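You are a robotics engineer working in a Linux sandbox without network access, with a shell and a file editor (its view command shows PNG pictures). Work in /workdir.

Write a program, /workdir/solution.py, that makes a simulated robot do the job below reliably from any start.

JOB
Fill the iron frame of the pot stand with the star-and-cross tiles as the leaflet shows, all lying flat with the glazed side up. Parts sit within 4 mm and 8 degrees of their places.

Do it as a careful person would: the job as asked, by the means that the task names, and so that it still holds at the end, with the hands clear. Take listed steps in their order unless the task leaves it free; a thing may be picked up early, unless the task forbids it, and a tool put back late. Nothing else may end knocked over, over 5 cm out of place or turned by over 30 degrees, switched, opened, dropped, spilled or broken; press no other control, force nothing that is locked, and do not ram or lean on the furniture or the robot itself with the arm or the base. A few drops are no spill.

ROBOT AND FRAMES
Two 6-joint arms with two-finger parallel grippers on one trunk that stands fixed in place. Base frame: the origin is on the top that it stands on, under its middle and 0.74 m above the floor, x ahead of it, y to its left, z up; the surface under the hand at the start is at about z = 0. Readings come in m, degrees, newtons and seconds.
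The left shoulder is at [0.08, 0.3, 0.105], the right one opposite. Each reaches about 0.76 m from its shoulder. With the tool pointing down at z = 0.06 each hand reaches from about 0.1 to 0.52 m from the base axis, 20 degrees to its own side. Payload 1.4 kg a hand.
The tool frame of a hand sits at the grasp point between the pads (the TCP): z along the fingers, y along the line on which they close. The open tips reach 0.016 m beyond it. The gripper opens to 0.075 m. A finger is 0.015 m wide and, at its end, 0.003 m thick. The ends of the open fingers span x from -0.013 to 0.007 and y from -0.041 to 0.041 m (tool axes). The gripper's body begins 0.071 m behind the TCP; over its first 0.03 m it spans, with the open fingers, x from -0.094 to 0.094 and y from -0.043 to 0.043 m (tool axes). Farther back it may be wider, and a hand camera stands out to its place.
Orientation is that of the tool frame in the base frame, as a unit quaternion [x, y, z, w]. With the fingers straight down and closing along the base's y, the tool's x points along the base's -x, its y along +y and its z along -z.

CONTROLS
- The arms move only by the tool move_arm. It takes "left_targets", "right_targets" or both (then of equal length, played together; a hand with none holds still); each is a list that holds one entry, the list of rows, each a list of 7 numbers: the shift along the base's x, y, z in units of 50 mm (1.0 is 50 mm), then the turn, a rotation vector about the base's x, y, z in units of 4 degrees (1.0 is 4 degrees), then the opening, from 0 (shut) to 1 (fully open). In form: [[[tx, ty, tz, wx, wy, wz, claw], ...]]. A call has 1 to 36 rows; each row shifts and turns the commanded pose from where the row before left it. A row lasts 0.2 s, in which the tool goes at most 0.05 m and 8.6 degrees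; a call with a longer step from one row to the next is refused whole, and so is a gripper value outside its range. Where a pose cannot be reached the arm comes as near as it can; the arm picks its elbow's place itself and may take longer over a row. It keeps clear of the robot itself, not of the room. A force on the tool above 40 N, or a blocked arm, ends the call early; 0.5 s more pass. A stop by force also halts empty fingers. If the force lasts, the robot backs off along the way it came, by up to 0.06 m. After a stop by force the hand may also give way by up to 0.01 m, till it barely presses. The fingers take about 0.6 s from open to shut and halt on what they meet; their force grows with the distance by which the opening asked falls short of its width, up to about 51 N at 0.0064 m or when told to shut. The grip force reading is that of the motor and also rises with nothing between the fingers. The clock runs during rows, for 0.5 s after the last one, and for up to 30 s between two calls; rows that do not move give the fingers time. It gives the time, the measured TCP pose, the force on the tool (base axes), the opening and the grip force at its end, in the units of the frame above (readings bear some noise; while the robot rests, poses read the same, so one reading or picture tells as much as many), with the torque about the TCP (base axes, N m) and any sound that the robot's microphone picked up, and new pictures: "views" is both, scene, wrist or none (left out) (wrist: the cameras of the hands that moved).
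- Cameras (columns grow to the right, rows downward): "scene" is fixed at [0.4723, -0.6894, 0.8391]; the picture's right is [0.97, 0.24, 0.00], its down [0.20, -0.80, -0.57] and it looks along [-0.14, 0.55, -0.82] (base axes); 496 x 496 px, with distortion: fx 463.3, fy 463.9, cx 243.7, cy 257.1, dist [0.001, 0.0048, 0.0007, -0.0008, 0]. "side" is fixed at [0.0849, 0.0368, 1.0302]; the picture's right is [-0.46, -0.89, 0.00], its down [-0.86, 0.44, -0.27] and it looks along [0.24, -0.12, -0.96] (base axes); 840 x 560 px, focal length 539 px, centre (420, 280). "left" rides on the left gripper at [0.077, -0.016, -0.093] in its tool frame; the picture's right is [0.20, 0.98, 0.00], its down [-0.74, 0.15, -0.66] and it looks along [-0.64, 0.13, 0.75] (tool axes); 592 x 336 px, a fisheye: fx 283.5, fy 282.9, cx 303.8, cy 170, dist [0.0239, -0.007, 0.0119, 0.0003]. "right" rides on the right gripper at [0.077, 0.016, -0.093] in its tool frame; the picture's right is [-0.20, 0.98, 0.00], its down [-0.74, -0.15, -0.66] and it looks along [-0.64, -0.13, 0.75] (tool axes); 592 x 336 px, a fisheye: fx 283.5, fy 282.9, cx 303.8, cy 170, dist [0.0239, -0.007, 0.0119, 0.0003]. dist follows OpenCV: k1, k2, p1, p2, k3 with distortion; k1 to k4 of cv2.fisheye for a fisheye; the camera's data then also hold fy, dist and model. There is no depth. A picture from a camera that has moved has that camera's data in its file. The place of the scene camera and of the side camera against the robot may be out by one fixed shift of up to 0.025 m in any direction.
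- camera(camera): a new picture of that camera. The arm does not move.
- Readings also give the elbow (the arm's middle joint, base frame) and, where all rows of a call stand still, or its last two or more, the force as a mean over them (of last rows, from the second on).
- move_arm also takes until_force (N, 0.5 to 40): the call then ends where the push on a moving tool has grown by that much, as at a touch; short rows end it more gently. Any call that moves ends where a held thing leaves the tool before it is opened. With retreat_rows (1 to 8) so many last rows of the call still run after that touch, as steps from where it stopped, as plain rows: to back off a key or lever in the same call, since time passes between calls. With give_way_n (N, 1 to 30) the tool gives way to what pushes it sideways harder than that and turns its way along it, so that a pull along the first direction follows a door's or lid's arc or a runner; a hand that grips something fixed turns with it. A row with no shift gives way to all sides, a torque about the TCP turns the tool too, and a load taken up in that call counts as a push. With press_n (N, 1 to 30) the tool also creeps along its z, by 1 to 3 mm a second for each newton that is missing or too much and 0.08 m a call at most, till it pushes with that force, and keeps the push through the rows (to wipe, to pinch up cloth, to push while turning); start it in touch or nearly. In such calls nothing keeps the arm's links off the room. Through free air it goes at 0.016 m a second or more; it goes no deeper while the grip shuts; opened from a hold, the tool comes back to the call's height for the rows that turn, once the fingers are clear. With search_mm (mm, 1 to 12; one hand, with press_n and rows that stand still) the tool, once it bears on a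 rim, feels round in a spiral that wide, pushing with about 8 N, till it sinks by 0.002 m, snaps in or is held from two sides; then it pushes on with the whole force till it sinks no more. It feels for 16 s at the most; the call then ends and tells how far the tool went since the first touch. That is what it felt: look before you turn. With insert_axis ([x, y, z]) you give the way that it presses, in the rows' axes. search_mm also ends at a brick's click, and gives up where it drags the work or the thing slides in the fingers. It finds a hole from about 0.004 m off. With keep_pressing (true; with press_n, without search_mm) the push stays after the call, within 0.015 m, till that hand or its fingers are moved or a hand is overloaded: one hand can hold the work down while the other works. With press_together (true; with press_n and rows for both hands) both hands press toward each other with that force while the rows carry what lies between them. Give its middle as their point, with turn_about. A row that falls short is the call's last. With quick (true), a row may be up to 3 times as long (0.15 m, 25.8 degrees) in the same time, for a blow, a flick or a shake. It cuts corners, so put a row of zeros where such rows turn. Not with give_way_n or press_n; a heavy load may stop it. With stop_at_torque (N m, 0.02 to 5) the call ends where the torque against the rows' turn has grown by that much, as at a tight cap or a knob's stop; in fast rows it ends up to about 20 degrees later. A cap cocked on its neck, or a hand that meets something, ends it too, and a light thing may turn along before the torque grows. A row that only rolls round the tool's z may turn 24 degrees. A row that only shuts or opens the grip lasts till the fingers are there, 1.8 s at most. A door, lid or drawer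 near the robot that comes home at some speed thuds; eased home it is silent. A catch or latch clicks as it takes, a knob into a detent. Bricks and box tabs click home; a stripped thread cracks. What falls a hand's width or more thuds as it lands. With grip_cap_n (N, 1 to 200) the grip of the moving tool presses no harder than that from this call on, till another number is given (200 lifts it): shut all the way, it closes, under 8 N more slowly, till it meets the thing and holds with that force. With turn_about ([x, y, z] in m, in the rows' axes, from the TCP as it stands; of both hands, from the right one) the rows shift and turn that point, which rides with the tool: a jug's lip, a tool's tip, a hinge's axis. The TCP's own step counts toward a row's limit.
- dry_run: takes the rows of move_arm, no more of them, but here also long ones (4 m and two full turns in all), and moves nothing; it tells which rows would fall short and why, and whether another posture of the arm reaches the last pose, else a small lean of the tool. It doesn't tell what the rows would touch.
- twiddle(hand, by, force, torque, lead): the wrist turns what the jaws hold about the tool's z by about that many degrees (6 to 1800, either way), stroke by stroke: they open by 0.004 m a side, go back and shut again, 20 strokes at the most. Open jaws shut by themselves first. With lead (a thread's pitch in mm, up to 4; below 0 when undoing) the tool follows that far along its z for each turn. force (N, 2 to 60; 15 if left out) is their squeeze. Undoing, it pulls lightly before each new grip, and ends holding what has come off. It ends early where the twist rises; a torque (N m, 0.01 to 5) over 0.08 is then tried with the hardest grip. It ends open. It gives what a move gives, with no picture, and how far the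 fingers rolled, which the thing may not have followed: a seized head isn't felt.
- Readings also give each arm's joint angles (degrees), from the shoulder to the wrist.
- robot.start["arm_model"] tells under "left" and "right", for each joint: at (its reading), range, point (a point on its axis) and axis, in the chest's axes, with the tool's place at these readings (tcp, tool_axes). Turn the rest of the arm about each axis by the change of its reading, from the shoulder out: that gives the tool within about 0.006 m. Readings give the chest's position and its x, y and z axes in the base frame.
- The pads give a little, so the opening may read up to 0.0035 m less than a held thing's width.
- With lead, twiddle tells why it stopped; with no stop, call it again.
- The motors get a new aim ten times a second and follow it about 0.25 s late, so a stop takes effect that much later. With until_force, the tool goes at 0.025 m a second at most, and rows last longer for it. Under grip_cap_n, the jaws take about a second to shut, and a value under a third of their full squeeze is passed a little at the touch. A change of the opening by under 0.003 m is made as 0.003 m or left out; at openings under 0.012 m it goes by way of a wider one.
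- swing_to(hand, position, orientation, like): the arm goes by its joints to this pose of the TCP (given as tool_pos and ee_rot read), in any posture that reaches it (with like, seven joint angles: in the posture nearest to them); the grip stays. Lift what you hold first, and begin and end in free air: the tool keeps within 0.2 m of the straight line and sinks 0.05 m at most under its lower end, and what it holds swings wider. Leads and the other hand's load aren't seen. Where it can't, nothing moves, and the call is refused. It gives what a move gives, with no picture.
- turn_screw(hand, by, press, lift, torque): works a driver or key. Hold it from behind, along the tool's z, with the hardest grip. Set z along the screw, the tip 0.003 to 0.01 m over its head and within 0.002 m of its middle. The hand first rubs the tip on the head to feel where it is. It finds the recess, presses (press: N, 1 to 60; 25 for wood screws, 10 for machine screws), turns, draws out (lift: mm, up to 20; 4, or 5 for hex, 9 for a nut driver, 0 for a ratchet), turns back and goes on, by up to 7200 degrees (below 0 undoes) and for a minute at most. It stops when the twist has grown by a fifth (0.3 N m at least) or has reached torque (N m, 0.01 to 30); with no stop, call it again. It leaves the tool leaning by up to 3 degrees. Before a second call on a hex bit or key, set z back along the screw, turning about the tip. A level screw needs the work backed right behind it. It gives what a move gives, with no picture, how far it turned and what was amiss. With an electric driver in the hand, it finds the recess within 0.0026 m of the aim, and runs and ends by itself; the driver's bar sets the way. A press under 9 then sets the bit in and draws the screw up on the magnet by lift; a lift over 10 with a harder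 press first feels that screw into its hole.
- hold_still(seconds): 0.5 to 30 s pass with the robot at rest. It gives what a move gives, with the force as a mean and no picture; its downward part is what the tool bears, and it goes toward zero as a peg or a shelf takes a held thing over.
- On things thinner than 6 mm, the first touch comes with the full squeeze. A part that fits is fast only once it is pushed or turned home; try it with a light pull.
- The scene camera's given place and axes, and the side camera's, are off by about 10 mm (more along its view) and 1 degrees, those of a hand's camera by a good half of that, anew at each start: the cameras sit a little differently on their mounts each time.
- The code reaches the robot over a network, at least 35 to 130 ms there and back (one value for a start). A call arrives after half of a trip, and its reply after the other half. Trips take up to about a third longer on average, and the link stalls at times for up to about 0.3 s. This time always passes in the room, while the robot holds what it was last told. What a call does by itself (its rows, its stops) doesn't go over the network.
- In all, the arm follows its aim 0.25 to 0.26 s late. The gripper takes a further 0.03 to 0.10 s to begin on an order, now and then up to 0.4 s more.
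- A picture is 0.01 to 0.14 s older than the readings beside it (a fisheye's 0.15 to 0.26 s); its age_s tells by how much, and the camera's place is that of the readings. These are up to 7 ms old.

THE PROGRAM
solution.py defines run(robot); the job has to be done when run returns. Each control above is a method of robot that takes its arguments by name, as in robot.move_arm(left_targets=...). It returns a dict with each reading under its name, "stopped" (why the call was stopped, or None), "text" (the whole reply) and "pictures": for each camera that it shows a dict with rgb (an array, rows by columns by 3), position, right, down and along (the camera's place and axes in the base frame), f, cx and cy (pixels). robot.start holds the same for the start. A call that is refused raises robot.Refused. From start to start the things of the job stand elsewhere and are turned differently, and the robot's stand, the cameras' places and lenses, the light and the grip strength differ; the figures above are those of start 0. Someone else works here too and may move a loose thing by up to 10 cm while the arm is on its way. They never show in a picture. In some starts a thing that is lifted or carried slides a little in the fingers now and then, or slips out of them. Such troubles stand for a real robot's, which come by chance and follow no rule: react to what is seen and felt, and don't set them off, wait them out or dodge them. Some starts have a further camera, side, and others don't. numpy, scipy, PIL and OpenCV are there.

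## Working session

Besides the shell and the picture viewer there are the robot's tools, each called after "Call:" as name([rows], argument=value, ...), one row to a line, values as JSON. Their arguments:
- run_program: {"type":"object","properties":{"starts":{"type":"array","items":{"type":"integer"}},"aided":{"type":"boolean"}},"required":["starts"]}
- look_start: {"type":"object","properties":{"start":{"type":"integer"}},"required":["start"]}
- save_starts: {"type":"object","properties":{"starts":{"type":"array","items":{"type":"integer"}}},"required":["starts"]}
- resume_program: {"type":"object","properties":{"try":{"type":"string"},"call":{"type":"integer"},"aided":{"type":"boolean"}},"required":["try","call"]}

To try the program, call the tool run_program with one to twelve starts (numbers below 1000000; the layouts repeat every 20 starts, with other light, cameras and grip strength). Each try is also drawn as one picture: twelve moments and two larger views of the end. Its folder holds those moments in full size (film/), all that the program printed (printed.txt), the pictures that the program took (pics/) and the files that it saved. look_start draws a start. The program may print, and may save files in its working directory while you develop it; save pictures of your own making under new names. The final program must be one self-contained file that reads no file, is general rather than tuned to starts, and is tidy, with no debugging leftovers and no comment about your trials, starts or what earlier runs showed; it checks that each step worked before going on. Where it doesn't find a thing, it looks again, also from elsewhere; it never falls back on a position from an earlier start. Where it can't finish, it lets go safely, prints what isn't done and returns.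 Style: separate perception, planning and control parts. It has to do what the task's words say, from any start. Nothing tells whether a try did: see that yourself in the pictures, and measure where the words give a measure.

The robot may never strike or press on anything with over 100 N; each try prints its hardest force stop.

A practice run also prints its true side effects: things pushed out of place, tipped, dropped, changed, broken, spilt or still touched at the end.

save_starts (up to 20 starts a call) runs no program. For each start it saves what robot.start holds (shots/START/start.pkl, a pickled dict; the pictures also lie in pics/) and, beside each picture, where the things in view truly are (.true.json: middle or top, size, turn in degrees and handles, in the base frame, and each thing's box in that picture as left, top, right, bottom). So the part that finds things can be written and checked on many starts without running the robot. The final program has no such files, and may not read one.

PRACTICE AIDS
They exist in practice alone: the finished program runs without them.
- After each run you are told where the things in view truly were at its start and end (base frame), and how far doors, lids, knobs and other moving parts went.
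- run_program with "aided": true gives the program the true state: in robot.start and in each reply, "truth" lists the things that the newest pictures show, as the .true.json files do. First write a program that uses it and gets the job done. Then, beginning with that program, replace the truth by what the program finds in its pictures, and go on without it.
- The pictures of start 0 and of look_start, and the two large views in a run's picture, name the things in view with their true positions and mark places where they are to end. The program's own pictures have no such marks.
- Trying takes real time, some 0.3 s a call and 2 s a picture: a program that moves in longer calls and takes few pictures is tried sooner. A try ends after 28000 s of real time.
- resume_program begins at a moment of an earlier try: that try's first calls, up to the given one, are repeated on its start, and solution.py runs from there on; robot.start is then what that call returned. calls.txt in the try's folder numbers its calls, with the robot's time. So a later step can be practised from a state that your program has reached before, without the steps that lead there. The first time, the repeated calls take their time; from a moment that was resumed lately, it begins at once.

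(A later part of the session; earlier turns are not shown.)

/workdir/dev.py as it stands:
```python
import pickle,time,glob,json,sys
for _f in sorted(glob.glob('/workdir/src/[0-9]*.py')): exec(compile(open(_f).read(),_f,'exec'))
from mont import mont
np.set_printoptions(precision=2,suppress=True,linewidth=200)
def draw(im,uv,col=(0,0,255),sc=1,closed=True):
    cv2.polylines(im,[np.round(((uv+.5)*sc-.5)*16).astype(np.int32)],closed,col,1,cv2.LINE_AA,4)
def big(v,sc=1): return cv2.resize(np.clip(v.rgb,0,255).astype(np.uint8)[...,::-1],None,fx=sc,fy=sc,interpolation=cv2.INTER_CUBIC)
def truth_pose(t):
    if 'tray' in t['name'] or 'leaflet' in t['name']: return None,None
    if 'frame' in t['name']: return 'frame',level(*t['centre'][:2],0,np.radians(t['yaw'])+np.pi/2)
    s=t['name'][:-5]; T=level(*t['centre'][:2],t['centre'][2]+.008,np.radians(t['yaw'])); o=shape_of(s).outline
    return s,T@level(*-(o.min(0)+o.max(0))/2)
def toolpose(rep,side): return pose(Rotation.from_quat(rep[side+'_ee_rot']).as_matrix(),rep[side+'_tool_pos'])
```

Call:
run_program(starts=[12,13,15,16,17], aided=true)

```text
start 12: the program ran to its end; ended at 1140 s after 762 calls; force stops 0; side effects: none; picture: runs/011_start12/film.png
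truly, at the start (base frame, m): iron tile frame middle [0.437, -0.207, 0.009], turned -99.0 degrees; teal edge tile middle [0.271, -0.45, 0.014], turned -94.0 degrees; yellow corner tile middle [0.342, -0.573, 0.014], turned -96.0 degrees; cream star tile middle [0.463, 0.13, 0.014], turned -92.0 degrees; teal edge tile middle [0.34, -0.448, 0.014], turned -87.0 degrees; yellow corner tile middle [0.414, -0.568, 0.014], turned -81.0 degrees; yellow corner tile middle [0.48, -0.571, 0.014], turned -90.0 degrees; teal edge tile middle [0.409, -0.449, 0.014], turned -92.0 degrees; blue star tile middle [0.463, -0.01, 0.014], turned -85.0 degrees; blue star tile middle [0.287, 0.13, 0.014], turned -99.0 degrees; teal edge tile middle [0.478, -0.447, 0.014], turned -85.0 degrees; cream star tile middle [0.287, -0.01, 0.014], turned -78.0 degrees; yellow corner tile middle [0.277, -0.57, 0.014], turned -86.0 degrees; teal cross tile middle [0.375, 0.06, 0.014], turned -85.0 degrees; edge tile tray middle [0.373, -0.499, 0.007], turned -90.0 degrees; star tile tray middle [0.375, 0.06, 0.007], turned -90.0 degrees
truly, at the end (base frame, m): iron tile frame middle [0.437, -0.207, 0.009], turned -99.0 degrees; teal edge tile middle [0.383, -0.198, 0.015], turned -98.0 degrees; yellow corner tile middle [0.374, -0.253, 0.015], turned -9.0 degrees; cream star tile middle [0.478, -0.176, 0.015], turned -9.0 degrees; teal edge tile middle [0.431, -0.262, 0.015], turned -9.0 degrees; yellow corner tile middle [0.391, -0.144, 0.015], turned -99.0 degrees; yellow corner tile middle [0.484, -0.27, 0.015], turned 81.0 degrees; teal edge tile middle [0.444, -0.153, 0.015], turned 171.0 degrees; blue star tile middle [0.406, -0.166, 0.015], turned -99.0 degrees; blue star tile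 middle [0.468, -0.25, 0.015], turned -142.0 degrees; teal edge tile middle [0.491, -0.216, 0.015], turned 82.0 degrees; cream star tile middle [0.395, -0.239, 0.015], turned 82.0 degrees; yellow corner tile middle [0.498, -0.161, 0.015], turned 171.0 degrees; teal cross tile middle [0.436, -0.21, 0.015], turned -99.0 degrees; edge tile tray middle [0.373, -0.499, 0.007], turned -90.0 degrees; pot stand leaflet middle [0.647, -0.22, 0.133], turned -90.0 degrees
652 Setback: stopped in row 4 (right hand): the held thing left the tool; the commanded pose is now the measured one.
762 All tiles lie flat in their places.
762 calls 762 time 1139.6

start 13: the program ran to its end; ended at 2309 s after 1301 calls; force stops 0; side effects: none; picture: runs/011_start13/film.png
truly, at the start (base frame, m): iron tile frame middle [0.406, -0.131, 0.009], turned -92.0 degrees; teal edge tile middle [0.273, -0.401, 0.014], turned -94.0 degrees; yellow corner tile middle [0.344, -0.524, 0.014], turned -96.0 degrees; cream star tile middle [0.452, 0.19, 0.014], turned -89.0 degrees; teal edge tile middle [0.342, -0.399, 0.014], turned -87.0 degrees; yellow corner tile middle [0.416, -0.52, 0.014], turned -81.0 degrees; yellow corner tile middle [0.482, -0.523, 0.014], turned -90.0 degrees; teal edge tile middle [0.411, -0.401, 0.014], turned -92.0 degrees; blue star tile middle [0.459, 0.05, 0.014], turned -82.0 degrees; blue star tile middle [0.276, 0.182, 0.014], turned -96.0 degrees; teal edge tile middle [0.48, -0.398, 0.014], turned -85.0 degrees; cream star tile middle [0.283, 0.042, 0.014], turned -75.0 degrees; yellow corner tile middle [0.279, -0.521, 0.014], turned -86.0 degrees; teal cross tile middle [0.367, 0.116, 0.014], turned -82.0 degrees; star tile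 tray middle [0.367, 0.116, 0.007], turned -87.0 degrees; edge tile tray middle [0.375, -0.45, 0.007], turned -90.0 degrees
truly, at the end (base frame, m): iron tile frame middle [0.412, -0.139, 0.009], turned -93.0 degrees; teal edge tile middle [0.367, -0.168, 0.015], turned -115.0 degrees; yellow corner tile middle [0.373, -0.19, 0.015], turned 2.0 degrees; cream star tile middle [0.452, 0.19, 0.014], turned -89.0 degrees; teal edge tile middle [0.437, -0.195, 0.015], turned -3.0 degrees; yellow corner tile middle [0.464, -0.187, 0.015], turned 86.0 degrees; yellow corner tile middle [0.419, -0.12, 0.015], turned -109.0 degrees; teal edge tile middle [0.416, -0.084, 0.015], turned 177.0 degrees; blue star tile middle [0.153, -0.6, 0.008], turned -179.0 degrees; blue star tile middle [0.422, -0.153, 0.015], turned 142.0 degrees; teal edge tile middle [0.465, -0.139, 0.015], turned 84.0 degrees; cream star tile middle [0.283, 0.042, 0.014], turned -75.0 degrees; yellow corner tile middle [0.469, -0.089, 0.015], turned 179.0 degrees; teal cross tile middle [0.367, 0.116, 0.014], turned -82.0 degrees; edge tile tray middle [0.375, -0.45, 0.007], turned -90.0 degrees; star tile tray middle [0.367, 0.116, 0.007], turned -87.0 degrees
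405 Setback: the arm did not get where it was sent.
469 Setback: the blue star tile does not go into its place.
699 Setback: the blue star tile is not where it was.
779 Setback: the blue star tile does not go into its place.
853 Setback: the blue star tile does not go into its place.
941 Setback: the blue star tile does not go into its place.
992 Setback: the blue star tile does not go into its place.
1023 Setback: the frame is not where it was.
1109 Setback: the blue star tile does not go into its place.
1210 Setback: the blue star tile does not go into its place.
1266 Setback: the blue star tile does not go into its place.
Traceback (most recent call last):
  File "solution.py", line 2130, in run
    try: _run(r)
         ~~~~^^^
  File "solution.py", line 2086, in run
    Job(robot).run()
    ~~~~~~~~~~~~~~^^
  File "solution.py", line 2067, in run
    done = self.advance()
  File "solution.py", line 2035, in advance
    self.fetch(sorts[0])
    ~~~~~~~~~~^^^^^^^^^^
  File "solution.py", line 1734, in fetch
    self.pick(move)
    ~~~~~~~~~^^^^^^
  File "solution.py", line 2109, in g
    out = f(self, *a, **k)
  File "solution.py", line 1760, in pick
    arrive(hover, standoff, LOOSE_AIM, spread(*[0.4 * gap / MM] * 2, 3, 3, 3, 3))
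    ~~~~~~^^^^^^^^^^^^^^^^^^^^^^^^^^^^^^^^^^^^^^^^^^^^^^^^^^^^^^^^^^^^^^^^^^^^^^^
  File "solution.py", line 1747, in arrive
    hand.settle(goal(height, standoff), aim, 3)
    ~~~~~~~~~~~^^^^^^^^^^^^^^^^^^^^^^^^^^^^^^^^
  File "solution.py", line 2109, in g
    out = f(self, *a, **k)
  File "solution.py", line 1559, in settle
    self.nudge(T, tolerance)
    ~~~~~~~~~~^^^^^^^^^^^^^^
  File "solution.py", line 1552, in nudge
    self.play([aim] * 2)
    ~~~~~~~~~^^^^^^^^^^^
  File "solution.py", line 1480, in play
    self.take(self.robot.move_arm(**{self.side + '_targets': [rows[first:first + 36]]},
              ~~~~~~~~~~~~~~~~~~~^^^^^^^^^^^^^^^^^^^^^^^^^^^^^^^^^^^^^^^^^^^^^^^^^^^^^^
  File "solution.py", line 2097, in move_arm
    if len(s.log) > 1300: raise RuntimeError('too many calls')
                          ^^^^^^^^^^^^^^^^^^^^^^^^^^^^^^^^^^^^
RuntimeError: too many calls
1301 calls 1301 time 2308.7

start 15: the program ran to its end; ended at 1386 s after 887 calls; force stops 0; side effects: none; picture: runs/011_start15/film.png
truly, at the start (base frame, m): iron tile frame middle [0.378, -0.119, 0.009], turned -86.0 degrees; teal edge tile middle [0.254, -0.354, 0.014], turned -94.0 degrees; yellow corner tile middle [0.326, -0.476, 0.014], turned -96.0 degrees; cream star tile middle [0.417, 0.239, 0.014], turned -85.0 degrees; teal edge tile middle [0.323, -0.351, 0.014], turned -87.0 degrees; yellow corner tile middle [0.398, -0.471, 0.014], turned -81.0 degrees; yellow corner tile middle [0.464, -0.474, 0.014], turned -90.0 degrees; teal edge tile middle [0.392, -0.352, 0.014], turned -92.0 degrees; blue star tile middle [0.433, 0.1, 0.014], turned -78.0 degrees; blue star tile middle [0.242, 0.219, 0.014], turned -92.0 degrees; teal edge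 tile middle [0.461, -0.35, 0.014], turned -85.0 degrees; cream star tile middle [0.258, 0.08, 0.014], turned -71.0 degrees; yellow corner tile middle [0.261, -0.474, 0.014], turned -86.0 degrees; teal cross tile middle [0.338, 0.159, 0.014], turned -78.0 degrees; edge tile tray middle [0.357, -0.402, 0.007], turned -90.0 degrees; star tile tray middle [0.338, 0.159, 0.007], turned -83.0 degrees
truly, at the end (base frame, m): iron tile frame middle [0.378, -0.119, 0.009], turned -86.0 degrees; teal edge tile middle [0.373, -0.064, 0.015], turned -176.0 degrees; yellow corner tile middle [0.319, -0.068, 0.015], turned -86.0 degrees; cream star tile middle [0.412, -0.079, 0.015], turned -87.0 degrees; teal edge tile middle [0.383, -0.174, 0.015], turned 4.0 degrees; yellow corner tile middle [0.327, -0.178, 0.015], turned 4.0 degrees; yellow corner tile middle [0.438, -0.17, 0.015], turned 94.0 degrees; teal edge tile middle [0.324, -0.122, 0.015], turned -85.0 degrees; blue star tile middle [0.417, -0.152, 0.015], turned -176.0 degrees; blue star tile middle [0.339, -0.084, 0.015], turned 5.0 degrees; teal edge tile middle [0.434, -0.116, 0.015], turned 94.0 degrees; cream star tile middle [0.344, -0.158, 0.015], turned -177.0 degrees; yellow corner tile middle [0.429, -0.059, 0.015], turned -176.0 degrees; teal cross tile middle [0.38, -0.118, 0.015], turned 5.0 degrees; edge tile tray middle [0.357, -0.402, 0.007], turned -90.0 degrees; star tile tray middle [0.338, 0.159, 0.007], turned -83.0 degrees
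663 Setback: the cream star tile is not where it was.
819 Setback: the teal cross tile is not where it was.
887 All tiles lie flat in their places.
887 calls 887 time 1386.0

start 16: the program ran to its end; ended at 1237 s after 810 calls; force stops 0; side effects: none; picture: runs/011_start16/film.png
truly, at the start (base frame, m): iron tile frame middle [0.374, -0.09, 0.009], turned -92.0 degrees; teal edge tile middle [0.268, -0.342, 0.014], turned -100.0 degrees; yellow corner tile middle [0.327, -0.472, 0.014], turned -102.0 degrees; cream star tile middle [0.458, 0.239, 0.014], turned -93.0 degrees; teal edge tile middle [0.337, -0.347, 0.014], turned -93.0 degrees; yellow corner tile middle [0.399, -0.474, 0.014], turned -87.0 degrees; yellow corner tile middle [0.464, -0.484, 0.014], turned -96.0 degrees; teal edge tile middle [0.406, -0.355, 0.014], turned -98.0 degrees; blue star tile middle [0.455, 0.099, 0.014], turned -86.0 degrees; blue star tile middle [0.282, 0.242, 0.014], turned -100.0 degrees; teal edge tile middle [0.474, -0.36, 0.014], turned -91.0 degrees; cream star tile middle [0.279, 0.102, 0.014], turned -79.0 degrees; yellow corner tile middle [0.262, -0.462, 0.014], turned -92.0 degrees; teal cross tile middle [0.368, 0.17, 0.014], turned -86.0 degrees; star tile tray middle [0.368, 0.17, 0.007], turned -91.0 degrees; edge tile tray middle [0.365, -0.401, 0.007], turned -96.0 degrees
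truly, at the end (base frame, m): iron tile frame middle [0.374, -0.09, 0.009], turned -92.0 degrees; teal edge tile middle [0.319, -0.088, 0.015], turned -92.0 degrees; yellow corner tile middle [0.317, -0.143, 0.015], turned -2.0 degrees; cream star tile middle [0.412, -0.054, 0.015], turned 177.0 degrees; teal edge tile middle [0.375, -0.035, 0.015], turned 178.0 degrees; yellow corner tile middle [0.321, -0.033, 0.015], turned -92.0 degrees; yellow corner tile middle [0.428, -0.147, 0.015], turned 88.0 degrees; teal edge tile middle [0.374, -0.144, 0.015], turned -2.0 degrees; blue star tile middle [0.339, -0.052, 0.015], turned 89.0 degrees; blue star tile middle [0.41, -0.126, 0.015], turned -47.0 degrees; teal edge tile middle [0.429, -0.091, 0.015], turned 88.0 degrees; cream star tile middle [0.337, -0.126, 0.015], turned -92.0 degrees; yellow corner tile middle [0.431, -0.036, 0.015], turned 178.0 degrees; teal cross tile middle [0.375, -0.09, 0.015], turned -92.0 degrees; edge tile tray middle [0.365, -0.401, 0.007], turned -96.0 degrees; star tile tray middle [0.368, 0.17, 0.007], turned -91.0 degrees
810 All tiles lie flat in their places.
810 calls 810 time 1236.7

start 17: the program ran to its end; ended at 1275 s after 848 calls; force stops 0; side effects: none; picture: runs/011_start17/film.png
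truly, at the start (base frame, m): iron tile frame middle [0.357, -0.225, 0.009], turned -67.0 degrees; teal edge tile middle [0.227, -0.45, 0.014], turned -94.0 degrees; yellow corner tile middle [0.298, -0.573, 0.014], turned -96.0 degrees; cream star tile middle [0.356, 0.127, 0.014], turned -88.0 degrees; teal edge tile middle [0.296, -0.448, 0.014], turned -87.0 degrees; yellow corner tile middle [0.37, -0.568, 0.014], turned -81.0 degrees; yellow corner tile middle [0.436, -0.571, 0.014], turned -90.0 degrees; teal edge tile middle [0.365, -0.449, 0.014], turned -92.0 degrees; blue star tile middle [0.367, -0.013, 0.014], turned -81.0 degrees; blue star tile middle [0.181, 0.113, 0.014], turned -95.0 degrees; teal edge tile middle [0.434, -0.447, 0.014], turned -85.0 degrees; cream star tile middle [0.191, -0.026, 0.014], turned -74.0 degrees; yellow corner tile middle [0.233, -0.57, 0.014], turned -86.0 degrees; teal cross tile middle [0.274, 0.05, 0.014], turned -81.0 degrees; edge tile tray middle [0.329, -0.499, 0.007], turned -90.0 degrees; star tile tray middle [0.274, 0.05, 0.007], turned -86.0 degrees
truly, at the end (base frame, m): iron tile frame middle [0.357, -0.225, 0.009], turned -67.0 degrees; teal edge tile middle [0.306, -0.246, 0.015], turned -67.0 degrees; yellow corner tile middle [0.284, -0.195, 0.015], turned -67.0 degrees; cream star tile middle [0.377, -0.176, 0.015], turned -113.0 degrees; teal edge tile middle [0.378, -0.276, 0.015], turned 23.0 degrees; yellow corner tile middle [0.386, -0.152, 0.015], turned -157.0 degrees; yellow corner tile middle [0.429, -0.254, 0.015], turned 113.0 degrees; teal edge tile middle [0.335, -0.174, 0.015], turned -157.0 degrees; blue star tile middle [0.405, -0.245, 0.015], turned 159.0 degrees; blue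 star tile middle [0.308, -0.205, 0.015], turned 24.0 degrees; teal edge tile middle [0.408, -0.204, 0.015], turned 113.0 degrees; cream star tile middle [0.337, -0.274, 0.015], turned -157.0 degrees; yellow corner tile middle [0.327, -0.297, 0.015], turned 23.0 degrees; teal cross tile middle [0.355, -0.226, 0.015], turned -67.0 degrees; edge tile tray middle [0.329, -0.499, 0.007], turned -90.0 degrees; pot stand leaflet middle [0.597, -0.22, 0.133], turned -90.0 degrees
848 All tiles lie flat in their places.
848 calls 848 time 1275.1
```

```bash
cd /workdir && python rep.py 011 -r | cut -c1-260 | grep -v "Setback\|Not done\|^       \|File\|Trace" ; python ev.py 011_start13 340 480 | cut -c1-200
```

```text
011_start12 1139s 762 ok13 worst [2.9 2.  0. ] {'search': 1, 'set_down': 1, 'correct': 4, 'shove': 11} slips ['554:cst(2mm,5)']
     4.0/3 4.0/3 4.0/3 4.0/3 3.6/4 3.6/3 3.6/3 3.6/4 1.9/5 1.1/4 0.9/5 1.1/18 1.1/4 1.2/4
011_start13 2308s 1301 ok3 worst [515.5  74.    0. ] {'search': 2, 'set_down': 5, 'correct': 12, 'shove': 15} slips ['1273:bst(1mm,3)']
     4.0/3 4.0/3 4.0/3 4.0/4 3.9/4 4.0/3 3.6/3 3.6/3 0.8/8 -2.8/13 -2.6/14 -2.5/10 -2.8/17 -2.5/10
011_start15 1386s 887 ok13 worst [2.2 1.  0. ] {'search': 2, 'set_down': 3, 'shove': 11} slips ['590:cst(1mm,3)', '652:cst(1mm,3)']
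     4.0/3 4.0/4 4.0/4 4.0/3 3.6/4 3.6/3 4.0/3 3.5/3 1.4/4 1.4/12 1.3/8 1.1/6 1.1/15 1.1/8 1.1/28 1.1/8
011_start16 1236s 810 ok13 worst [1.9 1.  0. ] {'set_down': 1, 'shove': 13} slips ['406:bst(2mm,5)']
     4.0/4 4.0/5 4.0/4 4.0/3 3.6/3 4.0/4 3.6/4 3.6/3 0.9/5 1.4/13 1.4/4 0.9/6 0.9/6 1.2/6
011_start17 1275s 848 ok13 worst [2.2 1.  0. ] {'correct': 4, 'shove': 19} slips []
     4.0/4 4.0/3 4.0/3 4.0/6 3.5/3 3.6/3 3.6/4 3.5/3 0.9/7 1.1/8 1.0/4 1.1/3 1.8/4
341   pick l [290.9 194.6  58.7] err [ 1.3 -0.8 -0.4] tcr0.97/1.0 load [17.5  0.   1.6] w48.6
341 548s == lay 
343   see_frame l [ 385.8 -102.5   58.5] err [-0.2 -0.1 -0.7] ted0.55/0.8 yco0.85/0.7 ted0.85/0.5 ted0.93/0.5 yco0.89/1.0 yco0.84/1.0 yco0.91/1.0 frame0.99/0.4 bst*0.96/0.9 load [18.7 -0.   0.8] w48.6
349   see_frame l [ 382.6 -106.5   45.2] err [-1.7  0.1 -0.9] ted0.59/0.7 ted0.88/0.5 yco0.80/0.8 ted0.93/0.5 yco0.86/1.0 yco0.93/1.0 yco0.88/1.0 frame0.94/0.4 bst*0.96/0.9 load [18.7  0.   0.8] w48.6
354   see_frame l [ 382.9 -106.6   51.5] err [-1.   0.  -1.1] ted0.89/0.4 yco0.88/0.9 ted0.94/0.5 yco0.88/1.0 yco0.89/1.0 yco0.89/1.0 frame0.95/0.4 bst*0.96/0.9 load [18.7  0.   0.8] w48.6
359   see_frame l [ 383.1 -106.    48.9] err [-1.1 -0.1 -1.1] ted0.88/0.4 yco0.85/0.9 ted0.94/0.5 yco0.88/1.0 yco0.91/1.0 frame0.95/0.4 bst*0.96/0.9 load [18.7  0.   0.8] w48.6
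364   see_frame l [ 383.2 -105.2   48.6] err [-1.1  0.  -1.2] ted0.88/0.4 yco0.82/0.9 ted0.94/0.5 yco0.87/1.0 yco0.91/1.0 yco0.88/1.0 frame0.93/0.4 bst*0.96/0.9 load [18.7  0.   0.7] w48.6
367   see_frame l [ 382.7 -105.4   48.6] err [-2.1  0.1 -1.2] ted0.88/0.4 yco0.82/1.0 ted0.94/0.5 yco0.88/1.0 yco0.90/1.0 yco0.84/1.0 frame0.95/0.4 bst*0.96/0.9 load [18.7  0.   0.8] w48.6
372   see_frame l [ 382.6 -104.    48.7] err [-2.1  0.  -1.1] ted0.90/0.4 yco0.82/0.9 ted0.94/0.5 yco0.89/1.0 yco0.90/1.0 yco0.89/1.0 frame0.95/0.4 bst*0.96/0.9 load [18.7  0.   0.8] w48.6
379   see_frame l [ 383.2 -105.2   44.5] err [-1.4  0.  -1.3] ted0.85/0.4 ted0.57/0.7 yco0.79/0.8 ted0.93/0.5 yco0.86/1.0 yco0.94/1.0 frame0.95/0.4 bst*0.96/0.9 load [18.7  0.   0.8] w48.6
381 597s == let_go 
386   see_frame l [ 383.7 -105.9   58.7] err [-1.   0.1 -0.9] bst0.97/1.0 ted0.93/1.0 ted0.81/1.0 yco0.91/0.8 ted0.92/0.8 ted0.91/0.7 yco0.86/0.9 yco0.90/1.0 yco0.92/1.0 frame0.97/0.5 
386 603s == park 
387 611s == pick  right blue star lean16 cost1.7
389   see r [460.7  26.   61.2] err [-2.2 -2.6 -1.3] yco0.88/0.9 ted0.86/0.4 frame1.00/0.2 bst0.97/1.0 tcr0.98/0.4 
394   arrive r [463.9  21.7  44. ] err [-2.1 -2.4 -1.3] yco0.95/0.6 bst0.97/1.0 tcr0.98/0.3 
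400   arrive r [464.1  23.7  30.3] err [-1.7 -2.3 -1.3] bst0.97/1.0 tcr0.97/0.4 
403   pick r [466.1  22.4  57.8] err [-2.4 -2.2 -1.3] yco0.94/0.9 frame1.00/0.2 tcr0.98/0.4 bst*0.97/1.0 load [20.   0.2 15.1] w49.0
403 635s == lay 
405 644s == PRINT Setback: the arm did not get where it was sent.
405 644s == regroup 
406 645s == lay 
408   see_frame r [ 422.2 -150.1   65. ] err [ 3.9 -1.8 -1.1] ted0.93/0.5 yco0.95/1.0 frame0.94/0.6 bst*0.96/1.0 load [19.9  0.2 15.1] w49.0
412   see_frame r [ 428.2 -164.5   49.7] err [ 4.  -1.8 -1. ] ted0.95/0.7 yco0.97/0.9 frame1.00/0.5 bst*0.96/1.0 load [20.   0.2 15. ] w49.0
414   see_frame r [ 428.  -163.7   49.8] err [ 3.9 -1.9 -0.9] ted0.95/0.6 yco0.97/0.9 frame0.99/0.5 bst*0.96/1.0 load [20.   0.2 15. ] w49.0
424   see_frame r [ 428.6 -164.2   46.6] err [ 4.5 -1.8 -1. ] ted0.95/0.6 yco0.96/0.8 frame0.99/0.5 bst*0.96/1.0 load [19.9  0.2 15.1] w49.0
430   see_frame r [ 427.7 -164.    49.2] err [ 4.  -1.8 -1. ] ted0.95/0.7 yco0.86/0.4 yco0.97/0.9 frame0.99/0.5 bst*0.96/1.0 load [19.9  0.2 15.1] w49.0
435   see_frame r [ 427.8 -162.5   50.2] err [ 3.7 -1.8 -1. ] ted0.95/0.6 yco0.88/0.4 yco0.96/0.8 frame0.87/0.5 bst*0.96/1.0 load [20.   0.2 15.1] w49.0
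445   see_frame r [ 427.9 -163.6   46.8] err [ 4.7 -1.8 -1.1] ted0.96/0.6 yco0.85/0.4 yco0.96/0.8 frame0.87/0.5 bst*0.96/1.0 load [19.9  0.2 15. ] w49.0
451   see_frame r [ 427.5 -161.2   48.8] err [ 4.  -1.9 -1. ] ted0.95/0.7 yco0.85/0.4 yco0.96/0.8 frame0.90/0.5 bst*0.96/1.0 load [19.9  0.2 15. ] w49.0
456   see_frame r [ 427.  -160.4   49.1] err [ 3.8 -1.9 -1. ] ted0.95/0.7 yco0.89/0.5 yco0.96/0.8 frame0.92/0.5 bst*0.96/1.0 load [20.   0.2 15. ] w49.0
459   see_frame r [ 427.7 -160.8   49.9] err [ 3.9 -1.8 -0.9] ted0.95/0.6 yco0.87/0.4 yco0.96/0.8 frame0.90/0.5 bst*0.96/1.0 load [19.9  0.2 15. ] w49.0
469   see_frame r [ 429.1 -161.    46.9] err [ 4.6 -1.8 -1.1] ted0.95/0.6 yco0.97/0.7 frame0.90/0.5 bst*0.96/1.0 load [20.   0.2 15. ] w49.0
469 732s == PRINT Setback: the blue star tile does not go into its place.
469 732s == regroup 
470 735s == plan_relay blue star 
473   plan_relay r [ 297.5 -484.6  126.3] err [ 4.6 -1.8 -1.1] bst*0.97/1.0 load [19.9  0.2 15.1] w49.0
474 744s == set_down 
476   set_down r [ 183.  -599.5   59.2] err [ 4.6 -1.8 -1.1] bst*0.96/1.0 load [20.   0.2 15. ] w49.0
478 751s == let_go 
```

```bash
cd /workdir && wc -l src/*.py && ls && cat src/5_job.py
```

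```text
   205 src/0_head.py
   311 src/1_see.py
   533 src/2_scene.py
   362 src/3_plan.py
   166 src/4_hand.py
   509 src/5_job.py
  2086 total
an1.py
an2.py
build.sh
dev.py
devwrap.py
ds.py
e1.py
e2.py
e3.py
e4.py
e5.py
e6.py
ev.py
exp
fing.py
fing2.py
mkset.py
mont.py
pics
rep.py
runs
set
shots
solution.py
src
src_bak1
src_bak2
src_bak3
start0
sub.py
t1.py
t10.py
t11.py
t12.py
t13.py
t14.py
t15.py
t16.py
t17.py
t18.py
t19.py
t2.py
t20.py
t21.py
t22.py
t23.py
t24.py
t25.py
t26.py
t27.py
t28.py
t29.py
t3.py
t30.py
t31.pkl
t31.py
t32.py
t33.pkl
t33.py
t34.py
t35.py
t36.py
t37.py
t4.py
t5.py
t6.py
t7.py
t8.py
t9.py
tab.py
v
# =============================================================================
# Control: the job
# =============================================================================

LOOSE_AIM = spread(1.0, 1.0, 1.2, 1.5, 1.5, 1.0)
FINE_AIM = spread(0.35, 0.35, 0.7, 1.2, 1.2, 0.4)
CRUISE = LAID_TOP + LIFT + TIP - BITE       # the TCP's least height on the way
LOOK_HEIGHT = 0.125
ROOM = 0.9 * MM             # the room wanted all round a tile before it is brought to its place
SHOVES = 5                  # the most pushes to make room for one tile
MOST_CORRECTIONS = 6
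MOST_SETBACKS = 30
# Viewpoints of the right hand as (distance, heading in degrees) from its shoulder; the left mirrors them.
VIEWPOINTS = ((0.30, -38), (0.23, 14), (0.33, 20), (0.21, -42), (0.40, -24), (0.31, -14), (0.32, 48),
              (0.21, 55), (0.41, 42), (0.41, 10), (0.41, -48), (0.29, -66), (0.40, 66))
LEFT_SURVEY = (2, 6, 7, 8, 1, 9)


class Setback(Exception):
    """A step did not work out; the job looks again and plans anew."""


class Impasse(Exception):
    """There is no way to go on."""


class Job:
    def __init__(self, robot):
        self.right, self.left = self.hands = Hand(robot, 'right'), Hand(robot, 'left')
        self.scene = Scene()
        self.hand = self.left           # the one at work
        self.move = None                # the plan for the tile in hand
        self.wanted_room, self.shoves_left = ROOM, SHOVES
        self.frame_lost = False
        self.last_loss = np.array([0.35, -0.2, 0.0])

    # ---- moving about ----

    def viewpoint(self, hand, distance, degrees):
        heading = degrees * DEG * (1 if hand is self.right else -1)
        x, y = hand.chain.base[:2] + distance * np.array([np.cos(heading), np.sin(heading)])
        return downward(x, y, LOOK_HEIGHT, heading, max(0, distance - 0.33) * 140 * DEG)

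    def viewpoint_on(self, hand, point, short_by=0.01):
        x, y = point[:2] - hand.chain.base[:2]
        degrees = np.arctan2(y, x) / DEG * (1 if hand is self.right else -1)
        return self.viewpoint(hand, np.clip(np.hypot(x, y) - short_by, 0.18, 0.41), np.clip(degrees, -70, 70))

    def go(self, T, claw=None):
        """Rises first if need be, crosses over and comes down on T."""
        hand = self.hand
        for _ in range(3):
            if hand.tool[2, 3] < CRUISE - 8 * MM:
                hand.travel(raised(hand.tool, CRUISE - hand.tool[2, 3]), step=10 * MM)
        if hand.tool[2, 3] < CRUISE - 12 * MM:
            raise Interrupted('the hand does not rise')
        over = [raised(T, CRUISE - T[2, 3])] if T[2, 3] < CRUISE - 4 * MM else []
        hand.travel(*over, T, claw=None if hand.held else claw)

    def park(self):
        self.go(self.viewpoint(self.hand, 0.28, -30))

    def use(self, hand):
        """Changes hands, sending the other out of the way."""
        if hand is not self.hand:
            self.park()
            self.scene.change_hands(self.hand, hand)
            self.hand = hand

    # ---- looking round ----

    def calibrate(self, viewpoints):
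        """Finds how the camera sits on the hand, from a picture of its fingers before a bright ground."""
        hand, best = self.hand, 0.0
        for point in viewpoints:
            self.go(self.viewpoint(hand, *point), FULL_OPENING)
            hand.wait(1, views='wrist')
            mount, share = fit_mount(hand.reply['pictures'][hand.side], hand.side, hand.opening)
            if share > best:
                hand.mount, best = mount, share
            if best > 0.85:
                break
        hand.calibrated = True

    def survey(self, hand):
        """A hand calibrates its camera and looks over its side of the table."""
        scene, sorts = self.scene, list(LEAFLET)
        viewpoints = VIEWPOINTS if hand is self.right else [VIEWPOINTS[k] for k in LEFT_SURVEY]
        self.use(hand)
        self.calibrate(viewpoints[:4])
        for point in viewpoints:
            self.go(self.viewpoint(hand, *point))
            scene.discover(hand, on_trays=True)
            if hand is self.left and not any(map(scene.lacks, sorts[2:])):
                break
            if scene.frame is not None and not any(map(scene.lacks, sorts[:2])):
                break

    def search(self, near, sort=None):
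        """Looks for a missing tile or else the frame, first close to where it was, then everywhere."""
        hands = [self.hand] if self.hand.held else self.hands
        looks = [(hand, self.viewpoint(hand, *point)) for hand in hands for point in VIEWPOINTS]
        looks += [(hand, self.viewpoint_on(hand, near, short_by)) for hand in hands
                  for short_by in ((0.01, 0.07, -0.04) if sort else (0.06, 0.12))]
        looks.sort(key=lambda look: norm(look[1][:2, 3] - near[:2]) + 0.08 * (look[0] is not self.hand))
        for hand, T in looks:
            self.use(hand)
            self.go(T, FULL_OPENING)
            seen = self.scene.discover(hand, wanted=sort)
            if not self.scene.lacks(sort) if sort else 'frame' in seen:
                return True
        return False

    def see(self, tile):
        """Looks at a loose tile that lies under the hand; forgets it if it is not there."""
        if tile not in self.scene.observe(self.hand, tile):
            self.forget(tile)

    def forget(self, tile):
        self.last_loss = self.scene.middle_of(tile)
        self.scene.tiles.remove(tile)
        raise Setback(f'the {tile.sort} tile is not where it was')

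    def see_frame(self, focus=None):
        """Looks at the frame under the hand, which is known by its border or by the tiles in it."""
        seen = self.scene.observe(self.hand, focus)
        if 'frame' not in seen and sum(tile in seen for tile in self.scene.laid()) < 2:
            self.frame_lost = True
            raise Setback('the frame is not where it was')
        return seen

    def by_readiness(self):
        return sorted(self.hands, key=lambda hand: hand is not self.hand)

    # ---- picking up ----

    def fetch(self, sort):
        """Chooses the next tile of a sort and picks it up."""
        scene = self.scene
        if scene.lacks(sort):
            self.search(self.last_loss, sort)
        if not scene.open_places(sort):
            return
        if not scene.loose(sort):
            raise Impasse(f'a {sort} tile is nowhere to be seen')
        move = best_assignment(self.hands, scene, sort)
        if move.cost > DETOUR + 0.5:
            middle = scene.middle_of(move.tile)
            self.use(min(self.hands, key=lambda hand: (pick_costs(hand, scene, move.tile).min(),
                                                       norm(middle - hand.chain.base))))
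            self.go(self.viewpoint_on(self.hand, middle), FULL_OPENING)
            self.see(move.tile)
            move = self.plan_relay(move.tile, move.place, move)
        self.use(move.hand)
        grasp = move.tile.T @ move.pick_turn @ move.grip.tool
        try:
            self.pick(move)
        except (Setback, Interrupted):
            scene.failed_grasps.append(grasp)
            raise

    def pick(self, move):
        hand, tile, grip, scene = move.hand, move.tile, move.grip, self.scene

        def goal(height=0.0, standoff=0.0):
            return tile.T @ move.pick_turn @ level(*standoff * grip.outward[:2], height) @ grip.tool

        def arrive(height, standoff, aim, enough):
            for _ in range(4):
                hand.settle(goal(height, standoff), aim, 3)
                # Between the fingers a tile may be too shaded to be recognised.
                if tile not in scene.observe(hand, tile) and height:
                    self.forget(tile)
                if np.all(np.abs(hand.miss(goal(height, standoff))[0]) < enough):
                    return
            raise Setback(f'the fingers do not get to the {tile.sort} tile')

        self.go(raised(goal(), LIFT), FULL_OPENING)
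        self.see(tile)
        gap, standoff = approach(scene, tile, tile.T @ move.pick_turn, grip)
        hover = grip.bite + 6 * MM
        hand.travel(goal(hover, standoff), step=10 * MM)
        arrive(hover, standoff, LOOSE_AIM, spread(*[0.4 * gap / MM] * 2, 3, 3, 3, 3))
        hand.wait(2, claw=grip.width + 2 * gap)
        if gap < 6 * MM:
            hand.settle(goal(grip.bite + MM, standoff), 0.6 * LOOSE_AIM, 4)
        hand.travel(goal(1.5 * MM, standoff), step=4 * MM)
        hand.settle(goal(0, standoff), 1.5 * LOOSE_AIM, 3)
        if hand.miss(goal(0, standoff))[0][2] < -3.5 * MM:
            raise Setback(f'the fingers do not get down beside the {tile.sort} tile')
        arrive(0, 0, 0.7 * LOOSE_AIM, spread(1.8, 1.8, 1.8, 3, 3, 3))
        load = grip.squared(inv(hand.tool) @ tile.T @ move.pick_turn)
        hand.wait(4, claw=0)
        if abs(hand.opening - grip.width) > 5 * MM:
            self.let_go(grip)
            raise Setback(f'the fingers did not close on the {tile.sort} tile as planned')
        scene.tiles.remove(tile)
        hand.held, hand.grip, hand.load, hand.taken = tile, grip, load, load
        self.move = move
        hand.travel(raised(hand.tool, LIFT), step=10 * MM)
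        scene.observe(hand)

    def let_go(self, grip):
        """Opens the fingers a little and draws them straight up."""
        hand = self.hand
        hand.relax()
        hand.held = None
        hand.wait(2, claw=grip.width + 8 * MM)
        hand.travel(raised(hand.tool, max(CRUISE - hand.tool[2, 3], 15 * MM)), step=6 * MM)
        hand.wait(2, claw=FULL_OPENING)

    # ---- putting down ----

    def tool_for(self, T, height=0.0):
        """The tool pose that brings the held tile to a height above pose T."""
        return raised(T, height) @ inv(self.hand.load)

    def deliver(self):
        """Lays the held tile if a place is within reach, and otherwise sets it down."""
        hand, move, scene = self.hand, self.move, self.scene
        move.attempts += 1
        if move.spot is None and move.attempts <= 2:
            costs = [(easiest_turn(hand, scene, scene.frame @ place)[1] + 3 * (place is not move.place), k)
                     for k, place in enumerate(scene.open_places(move.tile.sort))]
            cost, k = min(costs, default=(np.inf, 0))
            if np.isfinite(cost):
                return self.lay(scene.open_places(move.tile.sort)[k])
        if move.spot is None or move.attempts > 1:
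            move.spot = self.plan_relay(move.tile, move.place).spot
        self.set_down(move.spot)

    def plan_relay(self, tile, place, direct=None):
        """Looks for bare ground at which to grip the tile anew, unless the direct move is better."""
        hand, scene = self.hand, self.scene
        moves = [direct] if direct else []
        for looks, k in enumerate((6, 7, 8, 2, 0) if hand is self.left else (0, 3, 6, 7, 5), 1):
            self.go(self.viewpoint(hand, *VIEWPOINTS[k]), FULL_OPENING)
            scene.observe(hand)
            view = hand.view()
            if hand.held:
                scene.track_held(hand, view)
            spots, spare_room = scene.free_spots(view, tile.shape.radius + 6 * MM)
            if len(spots):
                moves.append(relay_move(hand, self.hands, scene, tile, place, spots, spare_room))
            if any(move.cost < DETOUR + 1.5 * looks for move in moves if move is not direct or looks > 1):
                break
        if not any(np.isfinite(move.cost) for move in moves):
            raise Impasse(f'there is no way to move the {tile.sort} tile')
        return min(moves, key=lambda move: move.cost)

    def set_down(self, spot):
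        """Rests the held tile at a free spot, to be picked up in another way."""
        hand, tile = self.hand, self.hand.held
        spot = spot @ easiest_turn(hand, self.scene, spot)[0]
        self.go(self.tool_for(spot, LIFT))
        self.scene.observe(hand)
        hand.travel(self.tool_for(spot, 3 * MM), step=8 * MM)
        hand.travel(self.tool_for(spot, -FRAME_FLOOR - MM), step=2.5 * MM)
        rest = hand.tool @ hand.load
        tile.T, tile.on_tray, tile.flat = levelled(rest, rest[2, 3]), False, True
        self.scene.tiles.append(tile)
        self.let_go(hand.grip)
        self.see(tile)

    def lay(self, place):
        """Lines the held tile up over its place, lowers it in, pushes it home and lets go."""
        hand, tile, scene = self.hand, self.hand.held, self.scene
        shape = tile.shape
        spin = easiest_turn(hand, scene, scene.frame @ place)[0]
        by_wall = shape.name in ('corner', 'edge')
        aim = LOOSE_AIM if by_wall else FINE_AIM
        above = THICKNESS + 2.5 * MM

        def goal(local, height):
            return self.tool_for(scene.frame @ local @ spin, height)

        def line_up():
            hand.travel(goal(entry_pose(scene, shape, place)[0], above + 2 * MM), step=5 * MM)
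            for _ in range(6):
                hand.settle(goal(entry_pose(scene, shape, place)[0], above), aim, 4)
                self.see_frame()
                entry, room = entry_pose(scene, shape, place)
                if np.all(np.abs(hand.miss(goal(entry, above))[0]) < 1.7 * aim):
                    break
            return entry

        def enters(entry):
            for height in THICKNESS + np.array([0.7, -1.2, -3.5]) * MM:
                hand.settle(goal(entry, height), aim, 3)
            self.see_frame()
            foot = apply(inv(scene.frame) @ hand.tool @ hand.load, shape.middle)[2] - THICKNESS
            return foot < LAID_TOP - 1.8 * MM

        self.go(goal(entry_pose(scene, shape, place)[0], LIFT))
        self.see_frame()
        for _ in range(3):
            entry = line_up()
            if enters(entry):
                break
            scene.disturb(shape, place)
        else:
            self.wanted_room += 0.4 * MM
            raise Setback(f'the {tile.sort} tile does not go into its place')
        end = level(*2 * MM * home_direction(shape, place)) @ place if by_wall else entry
        seat = release_height(hand, scene, end @ spin)
        hand.travel(goal(entry, seat + MM), step=2 * MM)
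        hand.settle(goal(entry, seat + 0.5 * MM), LOOSE_AIM, 2)
        if by_wall:
            hand.travel(goal(end, seat + 0.5 * MM), step=1.5 * MM)
            hand.settle(goal(end, seat + 0.5 * MM), 0.6 * LOOSE_AIM, 2)
        tile.place, tile.flat, tile.corrections = place, True, 0
        tile.T = levelled(inv(scene.frame) @ hand.tool @ hand.load, LAID_TOP)
        scene.tiles.append(tile)
        scene.disturb(shape, tile.T)
        self.wanted_room, self.shoves_left = ROOM, SHOVES
        self.let_go(hand.grip)
        self.see_frame(tile)

    # ---- checking and correcting ----

    def amiss(self):
        """Laid tiles that call for a correction; one that has had some is judged more mildly."""
        done = not any(map(self.scene.open_places, LEAFLET))
        return [tile for tile in self.scene.laid() if tile.corrections < MOST_CORRECTIONS and not (
            tile.flat and lies_at(tile.shape, tile.T, tile.place, 1.25 if done or tile.corrections > 1 else 1))]

    def look_over(self, tile):
        """Looks closely at a laid tile, from other sides too if need be; forgets it if it is gone."""
        for hand, T in lookouts(self.by_readiness(), self.scene, tile.shape, tile.T)[:3]:
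            self.use(hand)
            self.go(T, FULL_OPENING)
            if tile in self.see_frame(tile):
                tile.doubt = SURE
                return
        self.forget(tile)

    def correct(self, tile):
        """Pushes a tile home or presses it down; takes it up again if it is too far out for that."""
        self.look_over(tile)
        if tile not in self.amiss():
            return
        scene = self.scene
        tile.corrections += 1
        shift, angle = misplacement(tile.shape, tile.T, tile.place)
        top = apply(tile.T, tile.shape.face)[:, 2].max() - LAID_TOP
        if top > THICKNESS - 2 * MM or norm(shift[:2]) > 15 * MM or abs(angle) > 25 * DEG or (
                top > 5 * MM and tile.corrections > 2):
            tile.T, tile.place, tile.on_tray = scene.pose_of(tile), None, False
            return
        if tile.flat or norm(shift[:2]) > 4 * MM:
            # A tile that is shut in is reached by way of the stars next to it.
            stars = [other for _, other in scene.around(tile.shape, tile.T) if other.shape.name == 'star']
            for pushed in [tile] + stars:
                if self.shove(best_shove(self.by_readiness(), scene, pushed)):
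                    return
        self.tamp(tile)

    def make_room(self, sort):
        """Pushes aside a tile that narrows an open place of this sort. Returns whether there was one."""
        scene, shape = self.scene, shape_of(sort)
        for place in scene.open_places(sort):
            if any(tile.doubt > MM for _, tile in scene.around(shape, place)):
                for hand, T in lookouts(self.by_readiness(), scene, shape, place)[:1]:
                    self.use(hand)
                    self.go(T, FULL_OPENING)
                    self.see_frame()
            if self.shoves_left and entry_pose(scene, shape, place)[1] < self.wanted_room:
                for gap, tile in scene.around(shape, place):
                    if gap < self.wanted_room + 0.2 * MM and self.shove(
                            best_shove(self.by_readiness(), scene, tile, place)):
                        self.shoves_left -= 1
                        return True
        return False

    def shove(self, shove):
        """Lowers the shut fingers beside a laid tile and pushes it along, if there is a way to."""
        if shove is None:
            return False
        hand, tile, scene = shove.hand, shove.tile, self.scene

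        def start(height=0.0):
            return raised(scene.frame @ levelled(tile.T, LAID_TOP) @ shove.start, height)

        self.use(hand)
        self.go(start(LIFT), 0)
        self.see_frame(tile)
        hand.travel(start(PROBE_DEPTH + 5 * MM), step=8 * MM)
        self.see_frame(tile)
        hand.settle(start(PROBE_DEPTH + 3 * MM), LOOSE_AIM, 4)
        hand.travel(start(), step=3 * MM)
        hand.settle(start(), 1.5 * LOOSE_AIM, 2)
        scene.disturb(tile.shape, tile.T)
        if hand.miss(start())[0][2] < -4.5 * MM:
            raise Setback(f'the fingers do not get down beside the {tile.sort} tile')
        retreat, end = hand.tool, shove.goal @ shove.touch
        hand.travel(scene.frame @ end, step=1.5 * MM)
        hand.settle(scene.frame @ end, 0.7 * LOOSE_AIM, 2)
        tile.T = level(*tile.place[:3, 3], yaw_of(shove.goal))
        if tile.shape.name == 'star':
            # The arm yields more than its readings tell; the picture shows how much.
            self.see_frame(tile)
            hand.settle(scene.frame @ end, 0.7 * LOOSE_AIM, 2)
            scene.disturb(tile.shape, tile.T)
        hand.travel(retreat, step=3 * MM)
        self.go(raised(hand.tool, LIFT), FULL_OPENING)
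        self.see_frame(tile)
        return True

    def tamp(self, tile):
        """Presses on a tile's highest part with the shut fingers, and draws it toward its place."""
        hand, scene = self.hand, self.scene
        face = tile.shape.face[depth_in(tile.shape.outline, tile.shape.face[:, :2]) > 3.5 * MM]
        face = apply(scene.pose_of(tile), face)
        point = face[(face[:, 2] - 0.03 * norm(face - scene.middle_of(tile), axis=1)).argmax()]
        T = pose(hand.tool[:3, :3], point) @ level(z=-TIP)
        shift = scene.frame[:3, :3] @ misplacement(tile.shape, tile.T, tile.place)[0]
        hand.travel(raised(T, 8 * MM), claw=0, step=8 * MM)
        hand.settle(raised(T, 5 * MM), LOOSE_AIM, 3)
        scene.disturb(tile.shape, tile.T)
        pressed = raised(T, LAID_TOP - point[2] - 3 * MM)
        hand.travel(pressed, level(*-shift[:2]) @ pressed, step=2 * MM)
        self.look_over(tile)

    def inspect(self):
        """Looks at the finished work from above, and closely at each tile that this leaves in doubt."""
        self.use(min(self.hands, key=lambda hand: norm(self.scene.frame[:2, 3] - hand.chain.base[:2])))
        unseen = self.scene.laid()
        for short_by in (0.06, 0.0):
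            self.go(self.viewpoint_on(self.hand, self.scene.frame[:3, 3], short_by), FULL_OPENING)
            seen = self.scene.observe(self.hand, most_laid=len(self.scene.tiles))
            unseen = [tile for tile in unseen if tile not in seen or seen[tile].seen < 0.7]
        for tile in unseen:
            self.look_over(tile)
        return not self.amiss()

    # ---- the whole ----

    def advance(self):
        """Takes the next step. Returns whether the job is done."""
        scene = self.scene
        sorts = [sort for sort in LEAFLET if scene.open_places(sort)]
        waiting = [hand for hand in (self.left, self.right) if not hand.calibrated]
        unsure = [tile for tile in scene.laid() if tile.doubt > JOSTLED]
        if waiting:
            self.survey(waiting[0])
        elif scene.frame is None or self.frame_lost:
            if not self.search(self.last_loss if scene.frame is None else scene.frame[:3, 3]):
                raise Impasse('the frame is nowhere to be seen')
            self.frame_lost = False
        elif self.hand.held:
            self.deliver()
        elif unsure:
            self.look_over(unsure[0])
        elif self.amiss():
            self.correct(self.amiss()[0])
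        elif sorts:
            if not self.make_room(sorts[0]):
                self.fetch(sorts[0])
        else:
            return self.inspect()
        return False

    def regroup(self):
        """After a setback, finds out whether the fingers still hold their tile."""
        hand, tile = self.hand, self.hand.held
        hand.held = None
        with suppress(Interrupted):
            hand.wait(3)
        if tile and hand.opening >= EMPTY:
            hand.held = tile
        elif tile:
            self.last_loss = apply(hand.tool @ hand.load, tile.shape.middle)

    def withdraw(self):
        """Lowers whatever is still held, lets go and takes the hand clear."""
        hand = self.hand
        if hand.held:
            with suppress(Interrupted):
                hand.travel(raised(hand.tool, THICKNESS - (hand.tool @ hand.load)[2, 3]), step=3 * MM)
            with suppress(Interrupted):
                self.let_go(hand.grip)
        with suppress(Interrupted):
            self.park()

    def run(self):
        done, setbacks = False, 0
        try:
            for _ in range(200):
                try:
                    done = self.advance()
                except (Setback, Interrupted, self.hand.robot.Refused) as trouble:
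                    print(f'Setback: {trouble}.')
                    setbacks += 1
                    self.regroup()
                if done or setbacks > MOST_SETBACKS:
                    break
        except Impasse as reason:
            print(f'Cannot go on: {reason}.')
        self.withdraw()
        good = [tile.sort for tile in self.scene.laid() if tile.flat and lies_at(tile.shape, tile.T, tile.place, 1.4)]
        for sort, sort_places in LEAFLET.items():
            if good.count(sort) < len(sort_places):
                print(f'Not done: {len(sort_places) - good.count(sort)} of {len(sort_places)} {sort} tiles.')
        if done and len(good) == sum(map(len, LEAFLET.values())):
            print('All tiles lie flat in their places.')


def run(robot):
    Job(robot).run()
```

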